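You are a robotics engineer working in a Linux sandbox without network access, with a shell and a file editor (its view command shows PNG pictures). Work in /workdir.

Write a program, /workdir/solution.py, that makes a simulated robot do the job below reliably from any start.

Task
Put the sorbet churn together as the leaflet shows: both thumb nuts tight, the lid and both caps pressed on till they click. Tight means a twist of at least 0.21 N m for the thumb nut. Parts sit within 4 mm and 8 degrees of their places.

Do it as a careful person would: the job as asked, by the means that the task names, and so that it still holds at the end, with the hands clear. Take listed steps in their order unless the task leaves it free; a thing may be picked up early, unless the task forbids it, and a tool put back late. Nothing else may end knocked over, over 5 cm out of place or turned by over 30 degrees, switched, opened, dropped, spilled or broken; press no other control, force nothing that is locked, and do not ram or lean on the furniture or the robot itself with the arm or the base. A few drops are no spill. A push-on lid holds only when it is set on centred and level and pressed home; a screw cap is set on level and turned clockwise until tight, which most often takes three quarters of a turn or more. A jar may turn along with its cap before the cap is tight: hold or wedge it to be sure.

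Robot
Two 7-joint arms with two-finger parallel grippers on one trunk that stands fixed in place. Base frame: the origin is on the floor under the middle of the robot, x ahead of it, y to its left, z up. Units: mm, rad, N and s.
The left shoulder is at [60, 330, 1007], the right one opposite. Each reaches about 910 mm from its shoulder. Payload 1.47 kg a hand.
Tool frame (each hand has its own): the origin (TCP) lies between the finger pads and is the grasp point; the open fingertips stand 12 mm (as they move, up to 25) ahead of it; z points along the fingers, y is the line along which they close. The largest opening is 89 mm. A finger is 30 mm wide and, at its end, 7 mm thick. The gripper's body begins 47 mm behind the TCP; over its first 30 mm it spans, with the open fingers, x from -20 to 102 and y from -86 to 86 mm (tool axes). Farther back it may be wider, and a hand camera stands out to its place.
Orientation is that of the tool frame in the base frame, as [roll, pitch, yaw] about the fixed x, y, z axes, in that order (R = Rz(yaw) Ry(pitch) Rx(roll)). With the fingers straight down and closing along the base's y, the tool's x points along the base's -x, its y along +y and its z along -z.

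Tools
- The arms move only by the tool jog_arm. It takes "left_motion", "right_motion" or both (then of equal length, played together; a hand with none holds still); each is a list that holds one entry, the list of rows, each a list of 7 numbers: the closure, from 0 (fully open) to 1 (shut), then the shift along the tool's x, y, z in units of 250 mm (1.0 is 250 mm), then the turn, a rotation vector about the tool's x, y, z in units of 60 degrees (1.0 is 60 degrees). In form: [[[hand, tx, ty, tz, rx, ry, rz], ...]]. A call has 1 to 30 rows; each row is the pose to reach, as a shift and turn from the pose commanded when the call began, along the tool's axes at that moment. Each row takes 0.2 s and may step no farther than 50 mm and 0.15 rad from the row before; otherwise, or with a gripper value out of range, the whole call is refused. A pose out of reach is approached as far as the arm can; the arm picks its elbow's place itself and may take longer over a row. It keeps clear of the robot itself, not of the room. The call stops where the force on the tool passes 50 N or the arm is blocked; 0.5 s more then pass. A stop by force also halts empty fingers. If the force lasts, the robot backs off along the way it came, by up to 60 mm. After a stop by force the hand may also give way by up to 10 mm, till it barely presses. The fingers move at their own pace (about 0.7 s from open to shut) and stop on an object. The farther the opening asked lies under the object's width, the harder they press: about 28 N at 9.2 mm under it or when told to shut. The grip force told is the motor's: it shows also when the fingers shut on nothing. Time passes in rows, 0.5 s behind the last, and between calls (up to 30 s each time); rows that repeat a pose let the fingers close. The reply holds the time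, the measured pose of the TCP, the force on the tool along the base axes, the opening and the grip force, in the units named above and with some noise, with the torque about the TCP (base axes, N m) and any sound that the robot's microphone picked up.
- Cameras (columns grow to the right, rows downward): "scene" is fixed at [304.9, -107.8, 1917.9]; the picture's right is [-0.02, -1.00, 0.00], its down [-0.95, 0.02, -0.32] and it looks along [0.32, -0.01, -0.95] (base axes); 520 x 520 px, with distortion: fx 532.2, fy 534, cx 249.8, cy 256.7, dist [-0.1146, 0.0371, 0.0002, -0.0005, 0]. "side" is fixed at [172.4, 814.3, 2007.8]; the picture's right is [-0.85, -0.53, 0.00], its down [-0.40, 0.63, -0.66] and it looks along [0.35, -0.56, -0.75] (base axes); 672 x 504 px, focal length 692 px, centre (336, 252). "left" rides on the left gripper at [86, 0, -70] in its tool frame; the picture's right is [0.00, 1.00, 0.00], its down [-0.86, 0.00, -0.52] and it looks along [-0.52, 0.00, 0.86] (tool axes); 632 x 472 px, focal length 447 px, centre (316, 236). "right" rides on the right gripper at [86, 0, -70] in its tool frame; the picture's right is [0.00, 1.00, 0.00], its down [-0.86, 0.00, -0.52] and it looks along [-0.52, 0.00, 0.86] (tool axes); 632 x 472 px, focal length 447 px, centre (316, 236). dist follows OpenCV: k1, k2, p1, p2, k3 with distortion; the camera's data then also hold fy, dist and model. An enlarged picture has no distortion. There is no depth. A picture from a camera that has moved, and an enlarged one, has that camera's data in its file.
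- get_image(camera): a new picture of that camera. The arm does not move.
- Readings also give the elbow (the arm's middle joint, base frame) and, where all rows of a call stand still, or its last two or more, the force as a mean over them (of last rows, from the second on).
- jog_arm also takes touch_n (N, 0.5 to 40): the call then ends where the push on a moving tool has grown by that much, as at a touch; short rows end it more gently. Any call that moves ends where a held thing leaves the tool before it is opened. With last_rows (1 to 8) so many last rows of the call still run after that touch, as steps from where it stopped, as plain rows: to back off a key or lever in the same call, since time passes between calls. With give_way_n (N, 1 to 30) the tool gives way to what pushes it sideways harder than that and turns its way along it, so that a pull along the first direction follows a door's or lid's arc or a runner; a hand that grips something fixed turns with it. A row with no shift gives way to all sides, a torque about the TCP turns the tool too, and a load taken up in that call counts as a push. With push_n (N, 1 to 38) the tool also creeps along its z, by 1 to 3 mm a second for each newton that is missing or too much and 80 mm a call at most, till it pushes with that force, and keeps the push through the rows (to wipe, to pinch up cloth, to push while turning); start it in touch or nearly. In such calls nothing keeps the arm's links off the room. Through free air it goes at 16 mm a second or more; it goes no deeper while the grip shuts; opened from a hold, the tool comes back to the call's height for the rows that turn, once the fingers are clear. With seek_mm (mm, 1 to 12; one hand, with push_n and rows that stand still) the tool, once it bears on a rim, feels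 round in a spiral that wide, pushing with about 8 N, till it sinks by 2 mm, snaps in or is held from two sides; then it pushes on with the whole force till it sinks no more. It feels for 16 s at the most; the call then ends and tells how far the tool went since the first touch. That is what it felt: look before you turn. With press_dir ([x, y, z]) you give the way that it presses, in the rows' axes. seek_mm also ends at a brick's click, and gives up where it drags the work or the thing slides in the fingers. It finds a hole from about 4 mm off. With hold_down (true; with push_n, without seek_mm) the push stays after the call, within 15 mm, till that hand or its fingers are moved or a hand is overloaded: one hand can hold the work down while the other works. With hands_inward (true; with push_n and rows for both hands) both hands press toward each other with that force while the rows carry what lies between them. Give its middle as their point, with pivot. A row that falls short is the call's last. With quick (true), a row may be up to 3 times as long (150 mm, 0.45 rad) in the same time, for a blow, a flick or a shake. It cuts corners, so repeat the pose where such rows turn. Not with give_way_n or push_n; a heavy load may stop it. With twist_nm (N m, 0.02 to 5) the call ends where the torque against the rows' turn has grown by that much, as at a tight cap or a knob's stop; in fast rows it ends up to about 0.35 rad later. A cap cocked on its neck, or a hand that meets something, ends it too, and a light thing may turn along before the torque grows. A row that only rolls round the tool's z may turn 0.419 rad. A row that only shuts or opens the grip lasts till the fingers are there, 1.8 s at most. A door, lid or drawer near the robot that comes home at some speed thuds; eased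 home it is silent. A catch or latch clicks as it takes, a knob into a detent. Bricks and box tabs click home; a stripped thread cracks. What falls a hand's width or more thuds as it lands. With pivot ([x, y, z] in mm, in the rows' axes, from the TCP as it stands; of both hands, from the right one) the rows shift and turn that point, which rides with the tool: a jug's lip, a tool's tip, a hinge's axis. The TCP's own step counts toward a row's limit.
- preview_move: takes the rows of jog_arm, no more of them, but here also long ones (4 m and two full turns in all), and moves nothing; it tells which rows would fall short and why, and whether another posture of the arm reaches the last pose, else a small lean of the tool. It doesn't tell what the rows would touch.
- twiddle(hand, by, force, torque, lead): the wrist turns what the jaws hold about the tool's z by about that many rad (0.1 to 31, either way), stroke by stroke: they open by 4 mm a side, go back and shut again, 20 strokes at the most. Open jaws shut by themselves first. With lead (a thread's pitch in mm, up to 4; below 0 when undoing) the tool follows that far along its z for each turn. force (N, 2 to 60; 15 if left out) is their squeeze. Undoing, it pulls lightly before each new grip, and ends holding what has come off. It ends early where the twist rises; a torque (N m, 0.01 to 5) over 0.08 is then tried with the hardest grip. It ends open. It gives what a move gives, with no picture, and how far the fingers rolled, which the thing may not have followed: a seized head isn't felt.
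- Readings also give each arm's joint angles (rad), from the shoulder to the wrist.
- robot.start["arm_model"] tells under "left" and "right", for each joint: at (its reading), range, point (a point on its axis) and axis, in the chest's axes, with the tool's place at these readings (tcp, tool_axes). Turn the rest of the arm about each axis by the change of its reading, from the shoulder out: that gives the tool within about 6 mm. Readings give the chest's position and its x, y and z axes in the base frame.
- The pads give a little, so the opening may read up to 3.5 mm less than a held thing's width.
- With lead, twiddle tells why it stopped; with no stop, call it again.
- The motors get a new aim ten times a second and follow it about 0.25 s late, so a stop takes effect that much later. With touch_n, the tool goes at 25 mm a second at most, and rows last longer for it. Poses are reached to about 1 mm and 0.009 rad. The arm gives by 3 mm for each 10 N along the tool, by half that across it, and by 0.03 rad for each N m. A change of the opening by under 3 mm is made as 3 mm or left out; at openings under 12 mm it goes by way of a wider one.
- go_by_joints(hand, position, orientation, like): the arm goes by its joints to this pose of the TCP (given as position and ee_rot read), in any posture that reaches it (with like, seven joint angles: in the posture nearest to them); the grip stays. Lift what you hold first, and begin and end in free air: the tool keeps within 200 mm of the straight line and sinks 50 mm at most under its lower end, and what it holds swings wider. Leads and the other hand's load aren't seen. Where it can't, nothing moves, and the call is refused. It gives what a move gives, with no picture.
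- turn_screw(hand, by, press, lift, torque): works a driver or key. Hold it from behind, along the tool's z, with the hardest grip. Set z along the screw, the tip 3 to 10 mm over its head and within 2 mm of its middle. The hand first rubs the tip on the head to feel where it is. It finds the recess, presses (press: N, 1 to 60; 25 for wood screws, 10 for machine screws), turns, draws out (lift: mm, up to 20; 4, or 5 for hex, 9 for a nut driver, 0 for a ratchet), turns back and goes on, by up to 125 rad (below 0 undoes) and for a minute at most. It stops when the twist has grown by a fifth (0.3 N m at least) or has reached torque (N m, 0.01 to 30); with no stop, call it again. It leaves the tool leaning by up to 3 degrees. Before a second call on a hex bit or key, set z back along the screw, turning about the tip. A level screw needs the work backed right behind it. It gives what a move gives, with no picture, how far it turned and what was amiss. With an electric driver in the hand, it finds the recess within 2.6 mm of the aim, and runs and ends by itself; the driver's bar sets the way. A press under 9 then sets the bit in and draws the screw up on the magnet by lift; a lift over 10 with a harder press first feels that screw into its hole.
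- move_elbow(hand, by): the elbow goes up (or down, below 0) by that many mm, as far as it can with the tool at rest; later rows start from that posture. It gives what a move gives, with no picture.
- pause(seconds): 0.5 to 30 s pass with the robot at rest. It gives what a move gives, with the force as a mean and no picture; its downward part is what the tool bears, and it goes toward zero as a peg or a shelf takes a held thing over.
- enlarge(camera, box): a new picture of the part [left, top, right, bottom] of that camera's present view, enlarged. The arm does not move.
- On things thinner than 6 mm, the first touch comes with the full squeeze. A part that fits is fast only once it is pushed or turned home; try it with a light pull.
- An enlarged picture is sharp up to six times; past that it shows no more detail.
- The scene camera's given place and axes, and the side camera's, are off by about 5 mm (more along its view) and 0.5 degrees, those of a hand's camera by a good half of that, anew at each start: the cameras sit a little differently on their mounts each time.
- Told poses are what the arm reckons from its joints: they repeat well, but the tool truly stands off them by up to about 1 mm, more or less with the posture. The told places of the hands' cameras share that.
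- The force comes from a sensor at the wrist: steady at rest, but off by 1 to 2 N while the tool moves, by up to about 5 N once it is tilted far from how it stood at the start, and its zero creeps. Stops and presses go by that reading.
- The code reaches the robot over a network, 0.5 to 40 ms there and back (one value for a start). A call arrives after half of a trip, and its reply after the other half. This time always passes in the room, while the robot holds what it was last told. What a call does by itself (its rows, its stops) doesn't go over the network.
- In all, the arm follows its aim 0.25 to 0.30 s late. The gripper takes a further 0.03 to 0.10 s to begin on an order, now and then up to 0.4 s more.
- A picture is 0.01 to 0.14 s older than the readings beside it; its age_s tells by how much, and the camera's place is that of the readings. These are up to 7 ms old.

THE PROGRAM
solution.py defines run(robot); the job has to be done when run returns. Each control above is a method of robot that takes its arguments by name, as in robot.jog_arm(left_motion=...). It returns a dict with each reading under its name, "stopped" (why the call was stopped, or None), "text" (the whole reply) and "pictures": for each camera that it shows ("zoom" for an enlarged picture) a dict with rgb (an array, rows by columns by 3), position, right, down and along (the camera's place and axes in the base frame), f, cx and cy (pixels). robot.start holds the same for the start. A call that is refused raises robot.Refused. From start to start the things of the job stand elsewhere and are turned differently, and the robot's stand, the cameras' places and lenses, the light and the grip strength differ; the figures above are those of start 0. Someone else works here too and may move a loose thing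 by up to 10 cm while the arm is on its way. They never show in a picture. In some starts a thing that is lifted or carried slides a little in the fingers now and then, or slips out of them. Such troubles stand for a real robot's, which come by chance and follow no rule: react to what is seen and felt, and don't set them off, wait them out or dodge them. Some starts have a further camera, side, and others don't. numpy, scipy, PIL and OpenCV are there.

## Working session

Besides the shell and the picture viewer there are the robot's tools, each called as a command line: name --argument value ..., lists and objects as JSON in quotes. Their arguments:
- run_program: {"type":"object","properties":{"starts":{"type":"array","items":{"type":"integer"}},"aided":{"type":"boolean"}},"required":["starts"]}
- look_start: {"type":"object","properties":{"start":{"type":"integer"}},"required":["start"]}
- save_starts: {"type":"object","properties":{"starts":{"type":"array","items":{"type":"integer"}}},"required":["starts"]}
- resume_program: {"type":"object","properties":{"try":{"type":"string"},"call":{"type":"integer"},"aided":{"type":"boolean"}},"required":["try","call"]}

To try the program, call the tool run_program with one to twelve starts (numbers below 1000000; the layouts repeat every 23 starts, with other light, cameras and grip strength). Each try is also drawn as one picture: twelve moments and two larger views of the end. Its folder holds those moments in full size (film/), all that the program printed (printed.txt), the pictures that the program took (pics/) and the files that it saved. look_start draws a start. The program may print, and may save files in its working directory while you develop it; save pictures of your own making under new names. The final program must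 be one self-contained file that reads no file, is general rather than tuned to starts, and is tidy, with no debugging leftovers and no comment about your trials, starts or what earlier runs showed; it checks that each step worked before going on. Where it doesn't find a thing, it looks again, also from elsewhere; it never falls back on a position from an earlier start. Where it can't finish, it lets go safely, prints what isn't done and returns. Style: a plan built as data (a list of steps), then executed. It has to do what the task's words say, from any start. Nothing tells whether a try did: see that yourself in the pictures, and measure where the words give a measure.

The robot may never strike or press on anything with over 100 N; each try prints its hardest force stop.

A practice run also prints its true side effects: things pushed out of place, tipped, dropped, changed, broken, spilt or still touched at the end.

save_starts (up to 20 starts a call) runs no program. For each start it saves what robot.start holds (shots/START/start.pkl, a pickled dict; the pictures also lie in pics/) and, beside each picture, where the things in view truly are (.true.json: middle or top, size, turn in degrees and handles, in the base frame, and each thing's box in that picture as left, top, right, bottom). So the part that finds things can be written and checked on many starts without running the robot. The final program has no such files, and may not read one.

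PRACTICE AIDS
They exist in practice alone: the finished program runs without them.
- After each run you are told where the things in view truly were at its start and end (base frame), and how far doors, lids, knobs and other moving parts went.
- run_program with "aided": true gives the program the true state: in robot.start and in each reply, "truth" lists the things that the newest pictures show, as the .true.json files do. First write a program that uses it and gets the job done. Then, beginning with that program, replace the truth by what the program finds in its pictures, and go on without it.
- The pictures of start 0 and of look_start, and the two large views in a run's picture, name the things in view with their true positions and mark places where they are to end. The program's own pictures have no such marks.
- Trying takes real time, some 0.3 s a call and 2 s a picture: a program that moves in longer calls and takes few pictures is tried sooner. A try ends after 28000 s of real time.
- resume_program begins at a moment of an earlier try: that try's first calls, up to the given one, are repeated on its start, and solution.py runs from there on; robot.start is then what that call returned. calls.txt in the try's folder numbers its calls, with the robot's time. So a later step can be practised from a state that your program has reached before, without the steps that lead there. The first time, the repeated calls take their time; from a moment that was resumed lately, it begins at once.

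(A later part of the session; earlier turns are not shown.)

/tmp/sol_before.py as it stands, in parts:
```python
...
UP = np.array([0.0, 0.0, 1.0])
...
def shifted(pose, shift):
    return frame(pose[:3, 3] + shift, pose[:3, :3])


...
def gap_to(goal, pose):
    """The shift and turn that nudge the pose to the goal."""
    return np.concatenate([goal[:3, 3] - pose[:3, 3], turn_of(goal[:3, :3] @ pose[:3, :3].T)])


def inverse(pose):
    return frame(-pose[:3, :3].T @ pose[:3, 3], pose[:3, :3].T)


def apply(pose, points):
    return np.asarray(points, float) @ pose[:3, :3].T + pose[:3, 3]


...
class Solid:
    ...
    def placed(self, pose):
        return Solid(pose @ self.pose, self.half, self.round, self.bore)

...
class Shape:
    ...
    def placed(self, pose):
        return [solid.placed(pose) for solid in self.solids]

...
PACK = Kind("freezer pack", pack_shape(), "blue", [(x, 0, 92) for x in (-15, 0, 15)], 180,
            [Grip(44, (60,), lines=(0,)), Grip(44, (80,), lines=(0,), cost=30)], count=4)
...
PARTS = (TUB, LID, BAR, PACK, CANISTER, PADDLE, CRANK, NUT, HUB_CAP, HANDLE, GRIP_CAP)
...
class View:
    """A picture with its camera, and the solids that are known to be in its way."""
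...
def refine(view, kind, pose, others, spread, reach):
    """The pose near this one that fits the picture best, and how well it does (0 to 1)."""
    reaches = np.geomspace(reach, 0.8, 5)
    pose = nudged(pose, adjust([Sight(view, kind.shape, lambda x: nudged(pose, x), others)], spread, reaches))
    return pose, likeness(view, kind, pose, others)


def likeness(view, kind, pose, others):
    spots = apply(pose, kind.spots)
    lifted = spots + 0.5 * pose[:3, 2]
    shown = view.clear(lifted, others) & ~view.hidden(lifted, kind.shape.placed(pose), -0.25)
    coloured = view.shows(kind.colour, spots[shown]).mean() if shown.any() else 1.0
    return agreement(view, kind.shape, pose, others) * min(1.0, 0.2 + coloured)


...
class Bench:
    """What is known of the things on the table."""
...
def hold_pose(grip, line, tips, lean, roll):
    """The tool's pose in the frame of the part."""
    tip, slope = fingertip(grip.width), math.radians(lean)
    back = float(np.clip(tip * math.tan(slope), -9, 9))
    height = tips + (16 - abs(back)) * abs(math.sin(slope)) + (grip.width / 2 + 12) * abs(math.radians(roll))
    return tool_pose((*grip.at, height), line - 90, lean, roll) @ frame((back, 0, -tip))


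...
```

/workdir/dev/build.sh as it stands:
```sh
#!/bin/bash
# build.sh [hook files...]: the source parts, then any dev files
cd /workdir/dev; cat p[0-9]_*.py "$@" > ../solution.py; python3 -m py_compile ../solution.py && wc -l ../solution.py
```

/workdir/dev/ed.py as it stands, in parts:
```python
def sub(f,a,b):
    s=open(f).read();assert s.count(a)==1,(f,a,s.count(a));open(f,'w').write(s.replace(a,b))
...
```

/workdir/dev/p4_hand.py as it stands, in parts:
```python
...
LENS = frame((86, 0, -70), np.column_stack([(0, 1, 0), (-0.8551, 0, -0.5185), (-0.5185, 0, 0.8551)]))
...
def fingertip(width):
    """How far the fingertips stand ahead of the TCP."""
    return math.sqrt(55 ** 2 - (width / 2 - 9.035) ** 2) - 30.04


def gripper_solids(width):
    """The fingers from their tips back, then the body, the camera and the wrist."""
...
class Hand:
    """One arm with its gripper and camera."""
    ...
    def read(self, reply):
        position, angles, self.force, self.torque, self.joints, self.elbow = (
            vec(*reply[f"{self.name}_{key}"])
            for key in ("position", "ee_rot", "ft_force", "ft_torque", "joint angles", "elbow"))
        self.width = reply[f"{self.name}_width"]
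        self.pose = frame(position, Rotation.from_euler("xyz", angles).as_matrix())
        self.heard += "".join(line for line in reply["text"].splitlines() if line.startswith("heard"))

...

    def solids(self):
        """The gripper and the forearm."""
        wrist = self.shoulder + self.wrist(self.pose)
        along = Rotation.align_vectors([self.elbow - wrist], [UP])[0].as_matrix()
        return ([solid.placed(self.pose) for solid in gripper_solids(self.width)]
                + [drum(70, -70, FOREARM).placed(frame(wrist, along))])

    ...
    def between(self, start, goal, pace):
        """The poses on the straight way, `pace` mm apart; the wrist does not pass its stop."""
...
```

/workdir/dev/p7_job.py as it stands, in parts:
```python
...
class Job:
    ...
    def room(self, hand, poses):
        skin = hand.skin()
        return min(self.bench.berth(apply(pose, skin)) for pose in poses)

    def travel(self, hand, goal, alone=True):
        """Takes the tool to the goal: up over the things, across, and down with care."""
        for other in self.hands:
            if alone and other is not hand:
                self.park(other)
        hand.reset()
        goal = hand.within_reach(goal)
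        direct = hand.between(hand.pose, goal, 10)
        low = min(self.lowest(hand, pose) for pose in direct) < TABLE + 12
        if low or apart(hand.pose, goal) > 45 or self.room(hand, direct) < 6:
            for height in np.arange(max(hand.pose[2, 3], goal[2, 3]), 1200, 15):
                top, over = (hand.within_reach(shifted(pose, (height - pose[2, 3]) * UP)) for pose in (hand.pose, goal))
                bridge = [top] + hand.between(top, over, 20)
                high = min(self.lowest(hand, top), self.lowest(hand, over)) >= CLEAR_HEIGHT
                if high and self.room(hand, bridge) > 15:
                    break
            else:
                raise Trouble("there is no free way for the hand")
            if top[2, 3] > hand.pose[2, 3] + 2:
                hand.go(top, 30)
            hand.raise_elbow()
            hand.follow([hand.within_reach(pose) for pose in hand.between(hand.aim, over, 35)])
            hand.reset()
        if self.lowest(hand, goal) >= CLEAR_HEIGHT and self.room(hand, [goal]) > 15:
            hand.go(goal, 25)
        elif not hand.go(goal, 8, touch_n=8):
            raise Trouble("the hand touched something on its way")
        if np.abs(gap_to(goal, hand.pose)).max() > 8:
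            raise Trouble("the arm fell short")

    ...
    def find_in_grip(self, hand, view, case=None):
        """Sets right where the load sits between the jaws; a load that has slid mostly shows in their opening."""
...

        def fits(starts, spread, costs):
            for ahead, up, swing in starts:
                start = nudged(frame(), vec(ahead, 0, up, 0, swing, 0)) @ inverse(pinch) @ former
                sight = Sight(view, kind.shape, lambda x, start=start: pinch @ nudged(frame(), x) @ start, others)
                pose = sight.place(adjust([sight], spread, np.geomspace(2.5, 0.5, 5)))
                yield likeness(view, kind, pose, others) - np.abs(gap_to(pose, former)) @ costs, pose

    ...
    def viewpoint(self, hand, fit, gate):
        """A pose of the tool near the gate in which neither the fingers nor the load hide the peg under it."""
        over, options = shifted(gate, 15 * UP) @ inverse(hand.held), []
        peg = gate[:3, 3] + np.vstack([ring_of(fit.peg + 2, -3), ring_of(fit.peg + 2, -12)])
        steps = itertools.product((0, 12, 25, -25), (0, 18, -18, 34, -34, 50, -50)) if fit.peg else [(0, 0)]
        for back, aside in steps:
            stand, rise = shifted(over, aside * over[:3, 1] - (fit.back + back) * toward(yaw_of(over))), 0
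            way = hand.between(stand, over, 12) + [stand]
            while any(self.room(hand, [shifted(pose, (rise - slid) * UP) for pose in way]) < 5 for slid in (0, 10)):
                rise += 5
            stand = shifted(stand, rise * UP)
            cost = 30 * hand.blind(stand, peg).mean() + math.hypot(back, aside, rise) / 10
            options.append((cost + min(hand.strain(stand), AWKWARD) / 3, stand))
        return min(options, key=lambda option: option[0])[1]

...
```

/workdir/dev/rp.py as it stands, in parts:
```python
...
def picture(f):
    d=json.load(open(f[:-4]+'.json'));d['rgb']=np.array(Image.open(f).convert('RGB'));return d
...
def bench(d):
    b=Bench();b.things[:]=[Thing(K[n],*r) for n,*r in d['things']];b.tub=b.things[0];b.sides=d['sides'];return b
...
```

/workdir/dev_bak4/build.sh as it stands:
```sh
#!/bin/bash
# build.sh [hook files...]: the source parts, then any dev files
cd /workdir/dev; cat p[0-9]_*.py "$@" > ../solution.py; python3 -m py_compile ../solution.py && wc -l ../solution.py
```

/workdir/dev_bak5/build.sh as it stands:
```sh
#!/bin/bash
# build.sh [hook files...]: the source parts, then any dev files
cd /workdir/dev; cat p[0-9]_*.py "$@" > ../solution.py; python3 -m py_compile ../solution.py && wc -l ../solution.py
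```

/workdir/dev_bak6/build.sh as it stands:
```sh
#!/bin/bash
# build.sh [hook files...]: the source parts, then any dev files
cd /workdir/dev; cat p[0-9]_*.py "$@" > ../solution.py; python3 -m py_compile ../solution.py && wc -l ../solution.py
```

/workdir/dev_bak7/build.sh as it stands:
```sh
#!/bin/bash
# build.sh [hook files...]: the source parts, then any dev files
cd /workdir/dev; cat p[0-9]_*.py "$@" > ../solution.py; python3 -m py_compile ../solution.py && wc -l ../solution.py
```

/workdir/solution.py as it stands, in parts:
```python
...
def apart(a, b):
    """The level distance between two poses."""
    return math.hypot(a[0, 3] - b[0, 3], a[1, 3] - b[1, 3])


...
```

View /tmp/t4.png

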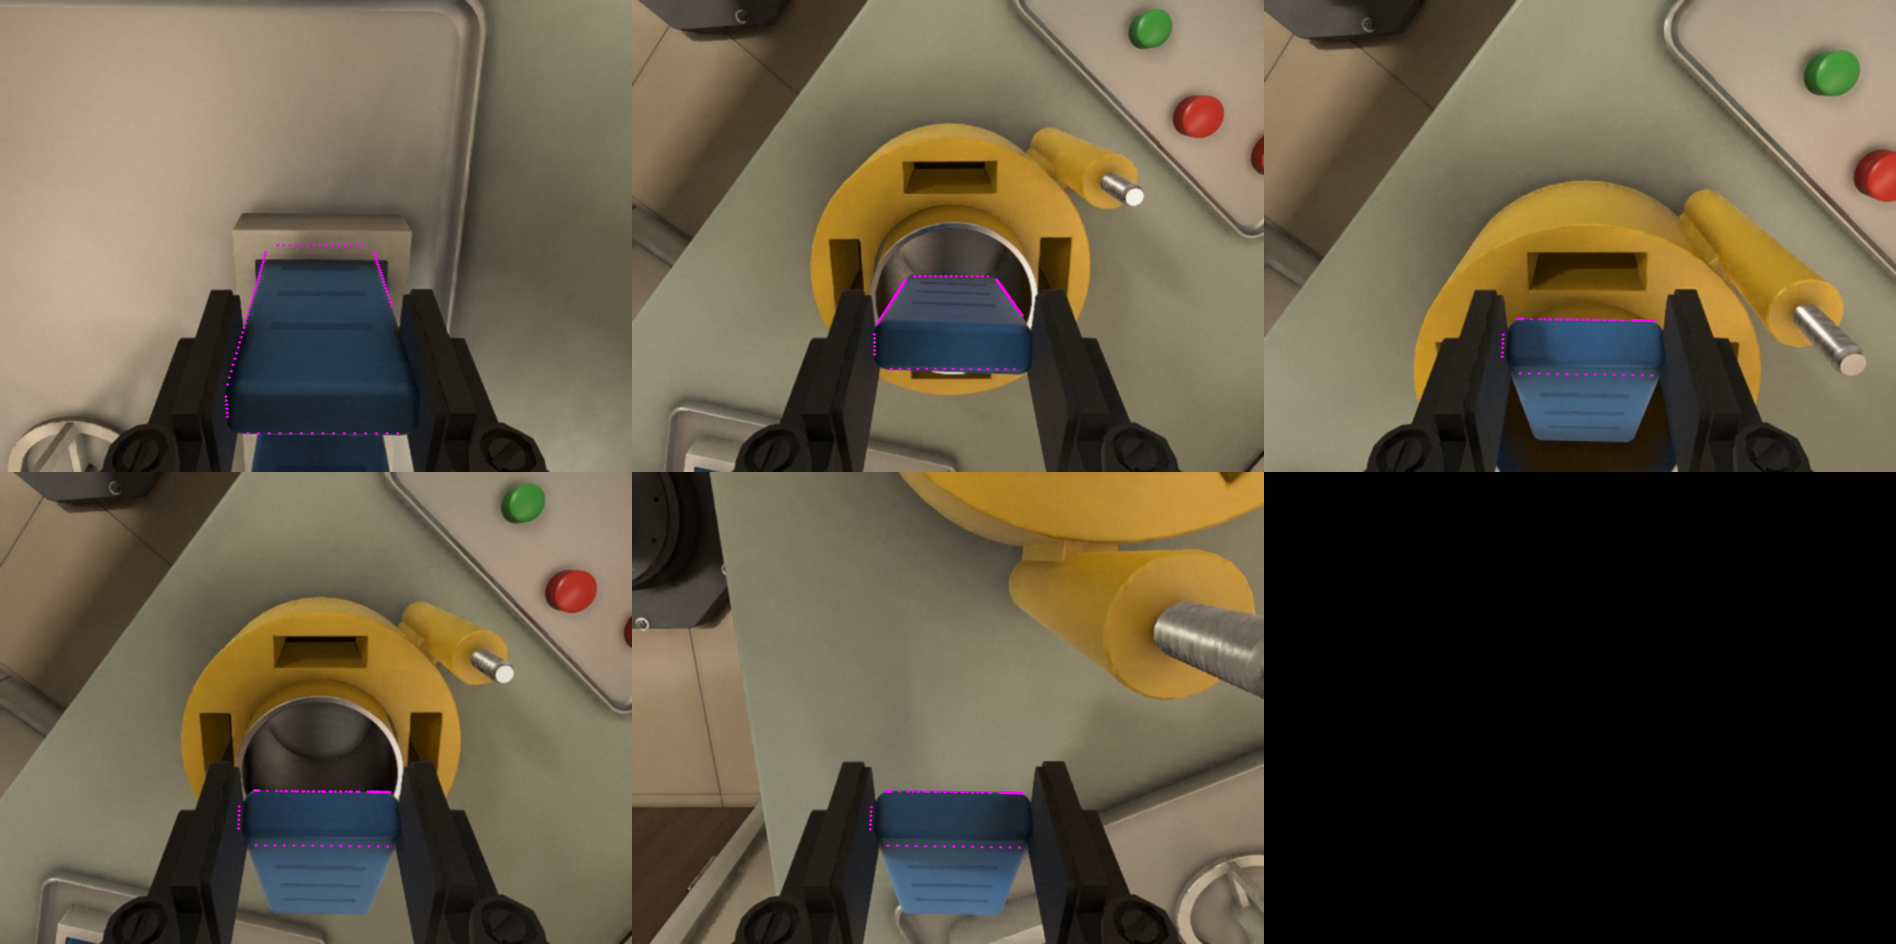

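```bash
cd /workdir; cp -r dev dev_bak9; cp solution.py /tmp/solution_031.py; cd dev; grep -n "def berth" -A16 p5_bench.py; grep -n "^def frame" -A8 p1_geometry.py; grep -n "^def nudged" -A5 p1_geometry.py; grep -n "^def spin" -A4 p1_geometry.py; grep -n "    def top" -B1 -A4 p2_parts.py; grep -n "CANISTER =" -A3 p2_parts.py; cat hooks_t.py; grep -n "JOLTED\|find_in_grip" hooks.py p*.py; grep -n "\.jog(\|\.press(" p*.py; cat ed.py
```

```text
69:    def berth(self, points, but=(), enough=25.0):
70-        """How far the points keep from the things, up to `enough`."""
71-        return min([enough] + [thing.distance(points, enough) for thing in self.known(but=but)])
72-
73-    def riders(self, kind):
74-        """The fitted parts that go along with the tub, or with the crank."""
75-        return [part for part in self.churn()[1:] if kind is TUB or kind is CRANK and part.kind in (HANDLE, GRIP_CAP)]
76-
77-    def put(self, thing, pose):
78-        if thing is self.tub and thing.pose is not None:
79-            pose = min(TUB.alike(pose), key=lambda other: abs(wrap(yaw_of(other) - yaw_of(thing.pose))))
80-        for part in self.riders(thing.kind):
81-            part.pose = pose @ inverse(thing.pose) @ part.pose
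82-        thing.pose = pose
83-
84-    def model(self, kind):
85-        """What a thing of that kind looks like with its riders."""
50:def frame(position=(0, 0, 0), rotation=None):
51-    pose = np.eye(4)
52-    pose[:3, 3] = position
53-    if rotation is not None:
54-        pose[:3, :3] = rotation
55-    return pose
56-
57-
58-def upright(x, y, z, yaw=0.0):
66:def nudged(pose, six):
67-    """The pose shifted and turned about its own origin, along the base's axes."""
68-    return frame(pose[:3, 3] + six[:3], spin(six[3:]) @ pose[:3, :3])
69-
70-
71-def gap_to(goal, pose):
42:def spin(rotvec):
43-    return cv2.Rodrigues(np.radians(np.asarray(rotvec, float)))[0]
44-
45-
46-def turn_of(rotation):
192-    @property
193:    def top(self):
194-        return self.shape.bounds[1][2]
195-
196-    @property
197-    def play(self):
233:CANISTER = Kind("canister", canister_shape(), "grey", ring_of(25, 100), 0, [Grip(80, (76,))], step=4.0)
234-PACK = Kind("freezer pack", pack_shape(), "blue", [(x, 0, 92) for x in (-15, 0, 15)], 180,
235-            [Grip(44, (60,), lines=(0,)), Grip(44, (80,), lines=(0,), cost=30)], count=4)
236-PADDLE = Kind("paddle", paddle_shape(), "pale", ring_of(32.3, 3) + [(0, 0, 153)], 180, [Grip(12.5, (106,))])

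# ---- test plans
def drop(job,kind,share,tip):
    tub=job.bench.tub
    goals=lambda:kind.alike(upright(*tub.position[:2],900))
    hand=job.pick(kind,goals,10);thing=hand.load
    if True:
        seat,_=job.planner.setting(hand,thing,hand.width,hand.held,goals(),10)
        top=hand.within_reach(shifted(hand.pose,(CLEAR_HEIGHT+5-job.lowest(hand,hand.pose))*UP));hand.go(top,30)
        over=seat@inverse(hand.held);over[2,3]=top[2,3]
        way=hand.between(hand.aim,hand.within_reach(over),40)[:30];k=int(len(way)*share);way=way[:k+3]
        rows=[vec(1-(hand.width+5)/OPEN if i>=k else 1,*s[:3,3]/250,*turn_of(s[:3,:3])/60).tolist() for i,s in enumerate(inverse(hand.aim)@p for p in way)]
        hand.load=None;hand.opening=hand.width+5
        hand.call('jog_arm',**{hand.name+'_motion':[rows]});hand.reset()
    thing.forget();thing.pose=upright(*(hand.pose@hand.held)[:3,3])
    job.recover();tell(job,kind,'DROPPED')
def tell(job,kind,word):
    for h in job.hands: job.park(h)
    job.robot.get_image(camera='scene')
    log(word,[(np.array(x['centre']),x['tilt']) for x in TRUTH[0] if x['name']==NAMES.get(kind.name,kind.name)])
def lay_plan(job,kind,seed):
    thing=job.find(kind)[0];P=job.planner;rng=np.random.default_rng(seed)
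    turn=frame(rotation=spin((0,-(50 if kind is PACK else 76),0))@spin((0,0,-90)))
    turn=shifted(turn,(7-apply(turn,kind.shape.skin)[:,2].min())*UP)
    if kind is PACK: turn=shifted(turn,(46,0,4))
    if kind is CRANK: turn=shifted(turn,(25,26,0))
    spots=P.free_spots(replace(thing,kind=NUT if kind is not PACK else LID),job.hands[kind is PACK])
    return [s@turn for s in spots if rng.random()<.9]
SHALLOW={PACK:[Grip(44,(76,80),lines=(0,))],NUT:[Grip(27.5,(8,))],HUB_CAP:[Grip(26,(6,))],GRIP_CAP:[Grip(21,(6,))],CRANK:[Grip(10,(32,),(CRANK_THROW,0))]}
def lay(job,kind,seed):
    job.survey();goals=lay_plan(job,kind,seed);old=kind.grips;kind.grips=SHALLOW.get(kind,old)
    LEANS.update(STEEP_LEANS)
    try:
        hand=job.grab(kind,lambda:goals,30)
        if hand is None: raise Trouble('cannot lay')
        hand.shift(30*UP,10);thing=hand.load;job.set_down(hand,goals);thing.forget();thing.pose=upright(*thing.position)
    finally:
        kind.grips=old
        for k in STEEP_LEANS: LEANS.pop(k)
    job.recover();tell(job,kind,'LAID')
def right_it(job,kind):
    job.survey()
    for thing in job.find(kind):
        if thing.kind.standing: job.stand_up(thing)
    tell(job,kind,'RIGHTED')
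def drag_it(job,kind):
    job.survey()
    for thing in job.find(kind):
        if thing.kind.standing: job.drag(thing);tell(job,kind,'DRAGGED')
Job.drag_it=drag_it
DRAGS=[[702.0, -26.0, 818.0], [644.0, -13.0, 818.0]]
Job.drop=drop;Job.right_it=right_it;Job.lay=lay
_run2=run
def run(robot):
    global PLAN,attempt
    x=[t for t in robot.start['truth'] if t['name']=='churn tub'][0]['centre']
    rng=np.random.default_rng(int(x[0]));P=PLAN
    d=lambda k,tip,lo=.3,hi=.9:(f'drop {k.name}',Job.drop,k,rng.uniform(lo,hi),tip)
    l=lambda k:[(f'drop {k.name}',Job.lay,k,int(x[0])),(f'right {k.name}',Job.right_it,k)]
    if min(abs(x[1]-a[1])+abs(x[0]-a[0]) for a in DRAGS)<3: PLAN=P[:4]+[P[5]]+l(PACK)[:1]+[('drop drag',Job.drag_it,PACK),P[6],P[-1]]
    else: PLAN=P[:10]+[P[-1]]
    _a=attempt
    def attempt(job,*a): _a(job,*a,tries=1 if a[0].startswith('drop') else 5);return True
    _run2(robot)
hooks.py:62:_fig=Job.find_in_grip
hooks.py:67:Job.find_in_grip=fig
p7_job.py:15:JOLTED = (list(itertools.product((0, 4, -4, 8, -8), (0, -4, -8, -12), (0, 7, -7, 15, -15, 25, -25, 40, -40))),
p7_job.py:99:            self.find_in_grip(hand, view)
p7_job.py:103:    def find_in_grip(self, hand, view, case=None):
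p7_job.py:120:            finds += [(score - 0.15, pose) for score, pose in fits(*JOLTED, (0.002, 0.002, 0.003, 0.002, 0.002, 0))]
p7_job.py:273:        self.find_in_grip(hand, hand.look(), GRIPPED)
p7_job.py:494:                self.find_in_grip(hand, hand.look())
p4_hand.py:189:            stopped = self.jog(part, **options)["stopped"]
p4_hand.py:220:        self.jog(way or [self.aim] * 6, push_n=newtons, press_dir=down.tolist())
p4_hand.py:233:        self.jog([self.aim])
p7_job.py:303:                hand.press(4, hand.between(hand.aim, shifted(hand.aim, by), 4))
p7_job.py:474:            hand.press(newtons)
p7_job.py:499:                    hand.press(8)
def sub(f,a,b):
    s=open(f).read();assert s.count(a)==1,(f,a,s.count(a));open(f,'w').write(s.replace(a,b))
def cut(f,a,b,new):
    s=open(f).read();assert s.count(a)==1,(f,a,s.count(a));i=s.index(a);j=s.index(b,i+1) if b else len(s);open(f,'w').write(s[:i]+new+s[j:])
```

```bash
cd /workdir/dev; python3 - <<'E'
exec(open('ed.py').read())
sub('p4_hand.py','''    def solids(self):
        """The gripper and the forearm."""''','''    def sag(self):
        """How far the load might slide down and still be held."""
        if self.load is None:
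            return 0.0
        points = apply(self.held, self.load.kind.shape.skin)
        return min(28.0, (fingertip(self.width) - points[np.abs(points[:, 0]) < 15, 2]).max(initial=0.0))

    def solids(self):
        """The gripper and the forearm."""''')
sub('p7_job.py','''JOLTED = (list(itertools.product((0, 4, -4, 8, -8), (0, -4, -8, -12), (0, 7, -7, 15, -15, 25, -25, 40, -40))),
          (1.5, 0.1, 2, 0.3, 3, 0.6))''','''JOLTED = ([(ahead - slid * math.sin(math.radians(swing)), -slid, swing) for ahead in (0, 4, -4, 8, -8)
           for slid in range(0, 29, 4) for swing in (0, 7, -7, 15, -15, 25, -25, 40, -40)], (1.5, 0.1, 2, 0.3, 3, 0.6))''')
sub('p7_job.py','''
        def fits(starts, spread, costs):
            for ahead, up, swing in starts:
''','''        deepest = -max(12.0, hand.sag())

        def fits(starts, spread, costs):
            for ahead, up, swing in (start for start in starts if start[1] >= deepest):
''')
sub('p7_job.py','''                bridge = [top] + hand.between(top, over, 20)
''','''                bridge = [shifted(pose, -max(0.0, hand.sag() - 14) * UP) for pose in [top, *hand.between(top, over, 20)]]
''')
sub('p7_job.py','''            while any(self.room(hand, [shifted(pose, (rise - slid) * UP) for pose in way]) < 5 for slid in (0, 10)):
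''','''            while any(self.room(hand, [shifted(pose, (rise - slid) * UP) for pose in way]) < 5 for slid in slides):
''')
sub('p7_job.py','''if fit.peg else [(0, 0)]
''','''if fit.peg else [(0, 0)]
        slides = 0, max(10.0, hand.sag() - 5)
''')
sub('p7_job.py','hand.between(hand.aim, shifted(hand.aim, by), 4))','hand.between(hand.aim, shifted(hand.aim, by), 5))')
E
awk 'length>120{print FILENAME": "FNR}' p[0-9]_*.py
cat > t5.py <<'E'
exec(open('/workdir/dev/rp.py').read())
import time
from types import SimpleNamespace as NS
for k in PARTS:
    for g in k.grips[:1]:
        for t in g.tips[:1]:
            h=Hand.__new__(Hand);h.load=NS(kind=k);h.width=g.width
            r=[]
            for lean in (0,12,24):
                h.held=inverse(hold_pose(g,(g.lines or (0,))[0],t,lean,0));r.append(round(h.sag(),1))
            print(k.name,r)
R='/workdir/runs/031_start213/pics/'
def vw(n,w=43):
    p=picture(R+f'{n}_right.png'); v=View(p); pose=v.pose@inverse(LENS)
    v.blockers=[s.placed(pose) for s in gripper_solids(w)[:6]]
    return v,pose
v,pose=vw(199)
held=inverse(hold_pose(PACK.grips[0],0,60,12,0))
p,s=refine(v,PACK,pose@held,[],(2,2,1,0.5,0.5,1.5),3.0);held=inverse(pose)@p
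job=Job.__new__(Job);job.bench=Bench();th=[t for t in job.bench.things if t.kind is PACK][0];th.pose=p;th.score=1;th.state='held'
h=Hand.__new__(Hand);h.load=th;h.width=h.load_width=43;h.held=held
view,h.pose=vw(206)
for i in range(2):
    t=time.time();job.find_in_grip(h,view);print(time.time()-t,gap_to(h.pose@h.held,h.pose@held).round(1),likeness(view,PACK,h.pose@h.held,[]),h.sag())
E
timeout 300 python3 t5.py
```

```text
p7_job.py: 65
tub [np.float64(24.0), np.float64(24.3), np.float64(25.7)]
lid [np.float64(11.0), np.float64(11.0), np.float64(11.5)]
cross bar [np.float64(10.5), np.float64(9.6), np.float64(10.0)]
freezer pack [28.0, 28.0, 28.0]
canister [np.float64(24.0), np.float64(24.1), np.float64(25.7)]
paddle [28.0, 28.0, 28.0]
crank [np.float64(13.5), np.float64(13.5), np.float64(14.0)]
thumb nut [np.float64(12.5), np.float64(12.3), np.float64(13.0)]
red hub cap [np.float64(13.2), np.float64(12.8), np.float64(13.5)]
wooden grip [np.float64(20.0), np.float64(19.6), np.float64(20.1)]
green grip cap [np.float64(13.2), np.float64(12.3), np.float64(12.4)]
14.340375423431396 [ 16.4 -18.5 -22.9 -11.9 -10.6  -0.1] 0.8600000143051147 5.422830964573087
0.204179048538208 [ 16.4 -18.5 -22.9 -11.9 -10.6  -0.1] 0.8600000143051147 5.422138227540366
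```

```bash
cd /workdir/dev; python3 - <<'E'
exec(open('ed.py').read())
sub('p7_job.py','''                bridge = [shifted(pose, -max(0.0, hand.sag() - 14) * UP) for pose in [top, *hand.between(top, over, 20)]]
''','''                bridge = [shifted(pose, -sag * UP) for pose in [top] + hand.between(top, over, 20)]
''')
sub('p7_job.py','''        if low or apart(hand.pose, goal) > 45 or self.room(hand, direct) < 6:
''','''        if low or apart(hand.pose, goal) > 45 or self.room(hand, direct) < 6:
            sag = max(0.0, hand.sag() - 14)
''')
E
awk 'length>120{print FILENAME": "FNR}' p[0-9]_*.py
cat > hooks_s.py <<'E'

# ---- short test plan
_run3=run
def run(robot):
    global PLAN
    PLAN=PLAN[:7]+[PLAN[-1]]
    _run3(robot)
E
./build.sh hooks.py hooks_s.py; python3 -c "import ast;ast.parse(open('/workdir/solution.py').read())"; diff -r ../dev_bak9 . | grep '^[<>]' | head -60
```

```text
2413 ../solution.py
>     def sag(self):
>         """How far the load might slide down and still be held."""
>         if self.load is None:
>             return 0.0
>         points = apply(self.held, self.load.kind.shape.skin)
>         return min(28.0, (fingertip(self.width) - points[np.abs(points[:, 0]) < 15, 2]).max(initial=0.0))
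> 
< JOLTED = (list(itertools.product((0, 4, -4, 8, -8), (0, -4, -8, -12), (0, 7, -7, 15, -15, 25, -25, 40, -40))),
<           (1.5, 0.1, 2, 0.3, 3, 0.6))
> JOLTED = ([(ahead - slid * math.sin(math.radians(swing)), -slid, swing) for ahead in (0, 4, -4, 8, -8)
>            for slid in range(0, 29, 4) for swing in (0, 7, -7, 15, -15, 25, -25, 40, -40)], (1.5, 0.1, 2, 0.3, 3, 0.6))
>             sag = max(0.0, hand.sag() - 14)
<                 bridge = [top] + hand.between(top, over, 20)
>                 bridge = [shifted(pose, -sag * UP) for pose in [top] + hand.between(top, over, 20)]
>         deepest = -max(12.0, hand.sag())
<             for ahead, up, swing in starts:
>             for ahead, up, swing in (start for start in starts if start[1] >= deepest):
<                 hand.press(4, hand.between(hand.aim, shifted(hand.aim, by), 4))
>                 hand.press(4, hand.between(hand.aim, shifted(hand.aim, by), 5))
>         slides = 0, max(10.0, hand.sag() - 5)
<             while any(self.room(hand, [shifted(pose, (rise - slid) * UP) for pose in way]) < 5 for slid in (0, 10)):
>             while any(self.room(hand, [shifted(pose, (rise - slid) * UP) for pose in way]) < 5 for slid in slides):
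```

run_program --starts '[213,210]' --aided true

```text
start 213: the program ran to its end; ended at 394 s after 187 calls; force stops 0; side effects: none; picture: runs/032_start213/film.png
truly, at the start (base frame, mm): churn tub middle [644.0, -13.0, 818.0], turned 27.0 degrees; steel canister middle [813.0, -380.0, 794.0], turned -65.0 degrees; freezer pack middle [641.0, -285.0, 790.0], turned 25.0 degrees; freezer pack middle [662.0, -330.0, 790.0], turned 25.0 degrees; freezer pack middle [683.0, -375.0, 790.0], turned 25.0 degrees; freezer pack middle [705.0, -420.0, 790.0], turned 25.0 degrees; churn paddle middle [760.0, -267.0, 821.0], turned -65.0 degrees; cross bar middle [770.0, 260.0, 750.0], turned -90.0 degrees; crank middle [596.0, 246.0, 772.0], turned -90.0 degrees; wooden grip middle [820.0, 297.0, 758.0], turned -80.0 degrees; canister lid middle [660.0, 362.0, 755.0], turned -94.0 degrees; thumb nut middle [770.0, 398.0, 751.0], turned -60.0 degrees; thumb nut middle [698.0, 235.0, 751.0], turned 135.0 degrees; red hub cap middle [710.0, 152.0, 751.0], turned -90.0 degrees; green grip cap middle [648.0, 165.0, 751.0], turned -90.0 degrees; baking tray middle [742.0, -348.0, 753.0], turned -65.0 degrees
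truly, at the end (base frame, mm): churn tub middle [642.0, -16.0, 818.0], turned 88.0 degrees; steel canister middle [642.0, -16.0, 804.0], turned -21.0 degrees; freezer pack middle [641.0, -285.0, 790.0], turned 25.0 degrees; freezer pack middle [662.0, -330.0, 790.0], turned 25.0 degrees; freezer pack middle [683.0, -375.0, 790.0], turned 25.0 degrees; freezer pack middle [604.0, 25.0, 800.0], turned 42.0 degrees; churn paddle middle [760.0, -267.0, 821.0], turned -65.0 degrees; cross bar middle [770.0, 260.0, 750.0], turned -90.0 degrees; crank middle [596.0, 246.0, 772.0], turned -90.0 degrees; wooden grip middle [820.0, 297.0, 758.0], turned -80.0 degrees; canister lid middle [660.0, 362.0, 755.0], turned -94.0 degrees; thumb nut middle [770.0, 398.0, 751.0], turned -60.0 degrees; thumb nut middle [698.0, 235.0, 751.0], turned 135.0 degrees; red hub cap middle [710.0, 152.0, 751.0], turned -90.0 degrees; green grip cap middle [648.0, 165.0, 751.0], turned -90.0 degrees
The churn is put together.

start 210: the program ran to its end; ended at 423 s after 185 calls; force stops 0; side effects: none; picture: runs/032_start210/film.png
truly, at the start (base frame, mm): churn tub middle [669.0, 61.0, 818.0], turned -178.0 degrees; steel canister middle [720.0, -347.0, 794.0], turned -84.0 degrees; freezer pack middle [590.0, -200.0, 790.0], turned 6.0 degrees; freezer pack middle [595.0, -249.0, 790.0], turned 6.0 degrees; freezer pack middle [600.0, -299.0, 790.0], turned 6.0 degrees; freezer pack middle [605.0, -349.0, 790.0], turned 6.0 degrees; churn paddle middle [708.0, -223.0, 821.0], turned -84.0 degrees; cross bar middle [770.0, 310.0, 750.0], turned -90.0 degrees; crank middle [593.0, 426.0, 772.0], turned 99.0 degrees; wooden grip middle [677.0, 266.0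, 762.0], turned 28.0 degrees; canister lid middle [680.0, 410.0, 755.0], turned -90.0 degrees; thumb nut middle [852.0, 292.0, 747.0], turned 82.0 degrees; thumb nut middle [611.0, 279.0, 751.0], turned 70.0 degrees; red hub cap middle [710.0, 202.0, 751.0], turned -90.0 degrees; green grip cap middle [648.0, 215.0, 751.0], turned -90.0 degrees
truly, at the end (base frame, mm): churn tub middle [639.0, 32.0, 818.0], turned 104.0 degrees; steel canister middle [639.0, 32.0, 804.0], turned -25.0 degrees; freezer pack middle [590.0, -200.0, 790.0], turned 6.0 degrees; freezer pack middle [595.0, -249.0, 790.0], turned 6.0 degrees; freezer pack middle [600.0, -299.0, 790.0], turned 6.0 degrees; freezer pack middle [591.0, 61.0, 800.0], turned 59.0 degrees; churn paddle middle [708.0, -223.0, 821.0], turned -84.0 degrees; cross bar middle [770.0, 310.0, 750.0], turned -90.0 degrees; crank middle [593.0, 426.0, 772.0], turned 99.0 degrees; wooden grip middle [677.0, 266.0, 762.0], turned 28.0 degrees; canister lid middle [680.0, 410.0, 755.0], turned -90.0 degrees; thumb nut middle [852.0, 292.0, 747.0], turned 82.0 degrees; thumb nut middle [611.0, 279.0, 751.0], turned 70.0 degrees; red hub cap middle [710.0, 202.0, 751.0], turned -90.0 degrees; green grip cap middle [648.0, 215.0, 751.0], turned -90.0 degrees
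The churn is put together.
```

```bash
cd /workdir/runs; for s in 213 210; do echo == $s; grep -n "canister into" -A80 032_start$s/log.txt | grep -v "review\|^--" | cut -c1-190 | head -70; done
```

```text
== 213
== 210
```

```bash
cd /workdir/runs; for s in 213 210; do echo == $s; tail -n 42 032_start$s/log.txt | cut -c1-200; done
```

```text
== 213
  130 #55       seek 7s crank:0.79[ 0.4 -1.7  0. ] yaw0.1
  130 #55       seek 6s crank:0.79[ 0.4 -1.6 -0. ] yaw0.2
  130 #55       seek 0s b cap:0.78[ 1.  -1.6  0.4]
  130 #55       seek 1s b cap:0.78[ 1.  -1.6  0.4]
  130 #55     59s tub:0.91[ 1.5 -1.8  0.3] yaw-0.1 lid:0.95[ 0.3 -1.   0. ] s bar:0.73[ 0.5 -0.   0. ] yaw0.4  pack:0.86[-1.   0.7 -0.5] yaw-1.5  pack:0.87[-0.3 -0.5 -0.5] yaw1.2  pack:0.83[-0.3  0.1 
  130 #55 DRAW THE TUB WITHIN REACH (real 239s cpu 122)
  130 #55    spot 2.4s [645.5 -14.8 740.3] h27 t0 -> ('[641.5 -16.8 740.3] h90 t0', 0.0)
  130 #55    plan 0.5s right [657.  -69.6 828.1] h12 t18 open60 at[-14.5 -54.1] margin144 berth10.0 score0.91 err[ 1.5 -1.8  0.3] yaw-0.1
  172 #62       refit tub 0.95 by [-1.7  1.6 -0.1 -0.  -0.   0.2] err[-0.2 -0.2  0.2] yaw0.1
  172 #62    plan 0.2s right [655.5 -67.9 828. ] h12 t18 open60 at[-14.5 -54.1] margin144 berth10.0 score0.95 err[-0.2 -0.2  0.2] yaw0.1
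  179 #66    plan 0.2s right [655.1 -67.8 828. ] h12 t18 open60 at[-14.5 -54.1] margin145 berth10.0 score0.94 err[-0.5  0.   0.1] yaw-0.0
  191 #73    in grip0 0.70 by [ 3.6  0.4 -0.   0.  -0.2 -1.4] err[ 0.3 -0.4  0. ] yaw0.7
  191 #73    grabbed w 37.6 f [-4.   1.2  0.2] [ 0.3  0.6  0.2  1.8 -0.3  0.5  0.5]
  210 #82       refit tub 0.92 by [-0.6  1.1 -0.1 -0.   0.  -1.5] err[-0.3 -0.2 -0.1] yaw0.5
  210 #82 CHECK THE HAND CAMERAS (real 331s cpu 127)
  220 #89       < move_elbow left hand out of reach, approached as far as the arm can: row 1
  275 #120     [array([ 1.3, -0.4,  5. ,  0. ,  0.2,  0. ]), array([ 0.7, -1.4, -0.3,  0. ,  0.4,  0.1])] tub:0.95[ 0. -0. -0.] yaw0.3
  275 #120 CANISTER INTO THE TUB (real 421s cpu 136)
  275 #120    plan 0.2s right [ 813.  -380.4  839.6] h0 t18 open89 at[0. 0.] margin41 berth10.0 score0.91 err[-0.  -0.4  0. ]
  288 #125    plan 0.1s right [ 813.4 -380.8  839.6] h0 t18 open89 at[0. 0.] margin41 berth10.0 score0.95 err[ 0.4 -0.8  0. ]
  295 #129    plan 0.1s right [ 813.1 -380.9  839.6] h0 t18 open89 at[0. 0.] margin41 berth10.0 score0.87 err[ 0.1 -0.9  0. ]
  303 #136    in grip0 0.69 by [-0.8  0.1  0.   0.   0.4 -0.1] err[-0.2 -0.6  0.2]
  303 #136    grabbed w 79.9 f [-1.2 -0.5  0.3] [-0.1  0.9  0.1  1.1 -0.1  0.8 -0. ]
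  315 #142    in grip 0.77 by [ 0.  0.  0. -0.  0.  0.] err[ 0.2 -0.6  0.4] T1/0
  321 #146    sink True off [1.2 0.4 0.1] f [0.  0.3 0.8]
  330 #148       touch [643.2 -16.1 849.8] [-1.6 -0.3  0.1]
  330 #148    sink True off [ 1.4 -0.1  0.2] f [ 0.  -0.1  2.1]
  331 #149    insert True off [ 0.1 -0.4  0.3] [642.  -16.2 849.9] h44 t19 w 79.9
  334 #153       refit canister 0.92 by [-0.1 -0.1 -0.1 -0.1  0.1  0. ] err[ 0.3 -0.4 -0.1]
  334 #153 FREEZER PACK 1 INTO ITS SLOT (real 513s cpu 139)
  334 #153    plan 0.7s right [ 705.  -421.2  830.2] h-65 t12 open58 at[0. 0.] margin96 berth10.0 score0.92 err[ 0.  -1.2 -0.5] yaw-0.3
  345 #159    plan 0.5s right [ 704.7 -420.6  830.2] h-65 t12 open58 at[0. 0.] margin97 berth10.0 score0.97 err[-0.3 -0.6 -0.5] yaw0.1
  352 #163    plan 0.5s right [ 704.4 -420.   830.2] h-65 t12 open58 at[0. 0.] margin97 berth10.0 score0.96 err[-0.6 -0.  -0.5] yaw-0.1
  361 #170    in grip0 0.87 by [ 0.4  0.1 -0.   0.   0.1  0.2] err[-0.2 -0.4 -0. ] yaw0.2
  361 #170    grabbed w 43.9 f [-0.3  0.3  3. ] [ 0.1  0.7 -0.2  1.5 -0.1  0.9  1.1]
  373 #176    in grip 0.82 by [-1.1  0.2  0.1  0.2  1.   0.1] err[-0.4  0.8  0.4] yaw0.5
  379 #180    sink True off [-0.2 -0.1 -0.1] f [ 0.  -0.1  0. ]
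  385 #181    sink True off [ 0.   0.7 -0.1] f [-0.3 -0.2  0.1]
  385 #181    insert True off [ 0.   0.7 -0.1] [603.   25.4 860.9] h-47 t13 w 43.9
  388 #185       refit freezer pack 1.00 by [ 0.1 -0.   0.1 -0.1  0.1 -1.1] err[ 0.3  0.2 -0.6] yaw0.1
  388 #185 HANDS CLEAR (real 604s cpu 144)
  394 #187 END (real 612s cpu 144)
== 210
  267 #115       seek 1s ister:0.83[ 1.1  0.3 -0.1]
  267 #115       seek 7s addle:0.75[ 0.6  1.1 -0.5] yaw0.2
  267 #115       seek 7s crank:0.64[1.9 0.7 0. ] yaw0.0
  267 #115       seek 1s b nut:0.75[ 2.  -0.2  0.5] b nut:0.81[ 1.7 -0.8  0.5]
  267 #115       seek 0s b cap:0.74[ 1.8 -0.7  0.4]
  267 #115       seek 0s  grip:0.84[ 2.  -0.6  0. ]
  267 #115       seek 0s p cap:0.83[ 1.4 -0.6  0.4]
  267 #115     22s tub:0.89[-0.1  1.1  0.1] yaw0.3 lid:0.97[ 1.4 -0.5  0. ] s bar:0.85[ 1.5 -0.9  4. ] yaw-0.1  pack:0.94[-1.7  3.3 -0.5] yaw-1.0  pack:0.88[ 0.3  0.5 -0.5] yaw0.1  pack:0.96[ 0.4  0.7
  267 #115    plan 0.2s right [ 721.1 -346.7  839.6] h0 t18 open89 at[0. 0.] margin134 berth10.0 score0.83 err[1.1 0.3 0. ]
  294 #120    plan 0.1s right [ 721.1 -346.6  839.6] h0 t18 open89 at[0. 0.] margin134 berth10.0 score0.94 err[1.1 0.4 0. ]
  301 #124    plan 0.2s right [ 720.9 -346.6  839.6] h0 t18 open89 at[0. 0.] margin135 berth10.0 score0.88 err[0.9 0.4 0. ]
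  309 #131    in grip0 0.68 by [-0.2 -0.1  0.  -0.   0.1  0.1] err[0.1 0.8 1.1]
  309 #131    grabbed w 79.5 f [-0.1  0.8  1.9] [-0.2  0.6  0.2  1.7 -0.1  0.5  0.1]
  321 #137    in grip 0.71 by [0.4 0.1 0.  0.  0.2 0. ] err[0.6 1.3 0.9]
  327 #141    sink True off [ 0.1 -0.3  0.6] f [-0.3  0.4  0.2]
  336 #143       touch [639.4  32.9 850.1] [-0.4  0.5 -0.5]
  336 #143    sink True off [0.4 0.1 1.2] f [-0.2  0.1  1.8]
  336 #143    insert True off [0.4 0.1 1.2] [639.4  32.9 850.1] h59 t18 w 79.5
  339 #147       refit canister 0.74 by [-0.2 -0.3  0.  -0.1  0.2 -0. ] err[0.5 1.2 0.3]
  339 #147 FREEZER PACK 1 INTO ITS SLOT (real 552s cpu 170)
  346 #152       seek 1s tub:0.85[0.2 1.3 0.3] yaw0.2
  346 #152       seek 1s s bar:0.85[ 1.5 -0.9  4. ] yaw-0.1
  346 #152       seek 1s  pack:0.86[ 0.1  0.9 -0.5] yaw-0.5  pack:1.00[ 0.6  0.2 -0.6] yaw-0.2  pack:0.76[ 0.1  0.5 -0.5] yaw0.8  pack:0.82[ 0.1  0.4 -0.5] yaw-3.0
  346 #152       seek 7s addle:0.74[ 0.3  1.  -0.5] yaw-0.9
  346 #152       seek 4s crank:0.64[1.9 0.7 0. ] yaw0.0
  346 #152       seek 1s b nut:0.75[ 2.  -0.2  0.5] b nut:0.81[ 1.7 -0.8  0.5]
  346 #152       seek 0s b cap:0.74[ 1.8 -0.7  0.4]
  346 #152       seek 1s  grip:0.84[ 2.  -0.6  0. ]
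  346 #152       seek 0s p cap:0.83[ 1.4 -0.6  0.4]
  346 #152     20s tub:0.85[0.2 1.3 0.3] yaw0.2 lid:0.97[ 1.4 -0.5  0. ] s bar:0.85[ 1.5 -0.9  4. ] yaw-0.1  pack:0.82[ 0.   0.9 -0.5] yaw-0.3  pack:0.98[ 0.5  0.2 -0.5] yaw0.3  pack:0.75[ 0.1  0.5 -0
  346 #152    plan 0.7s right [ 605.1 -348.5  831.2] h-83 t18 open58 at[0. 0.] margin182 berth10.0 score0.75 err[ 0.1  0.5 -0.5] yaw0.8
  373 #157    plan 0.7s right [ 605.3 -348.6  831.2] h-84 t18 open58 at[0. 0.] margin181 berth10.0 score0.75 err[ 0.3  0.4 -0.5] yaw-0.0
  381 #161    plan 0.6s right [ 605.2 -347.7  831.2] h-86 t18 open58 at[0. 0.] margin179 berth10.0 score0.84 err[ 0.2  1.3 -0.5] yaw-1.6
  390 #168    in grip0 0.60 by [ 0.3 -0.2 -0.   0.  -0.   1.5] err[-0.  -0.5  0.1] yaw-0.1
  390 #168    grabbed w 43.9 f [ 0.   0.4 -0.2] [-0.3  0.5  0.4  1.9 -0.6  0.9  2. ]
  402 #174    in grip 0.85 by [-0.2 -0.4 -0.  -0.3  0.   0.2] err[-0.2 -0.4  0.1] yaw-0.4
  408 #178    sink True off [ 0.3  0.  -0.2] f [ 0.5 -0.5  0. ]
  414 #179    sink True off [0.1 0.  0. ] f [ 0.4 -0.4 -0.1]
  414 #179    insert True off [0.1 0.  0. ] [590.4  61.7 862.1] h-33 t18 w 43.9
  418 #183       refit freezer pack 0.90 by [-0.1  0.  -0.  -0.1 -0.2 -0.6] err[ 0.2  0.2 -0.5] yaw-0.3
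  418 #183 HANDS CLEAR (real 694s cpu 196)
  423 #185 END (real 699s cpu 196)
```

```bash
cd /workdir/dev; ./build.sh; cd ..; python3 -c "import solution; print(len(solution.PLAN),'steps')"; awk 'length>120' solution.py | wc -l; diff /tmp/solution_031.py solution.py | grep -c '^[<>]'; grep -n "truth\|pickle\|log(" solution.py | head; md5sum solution.py
```

```text
2296 ../solution.py
23 steps
0
22
8e7f58d97d3ebfe52a2c11938d5ac7db  solution.py
```

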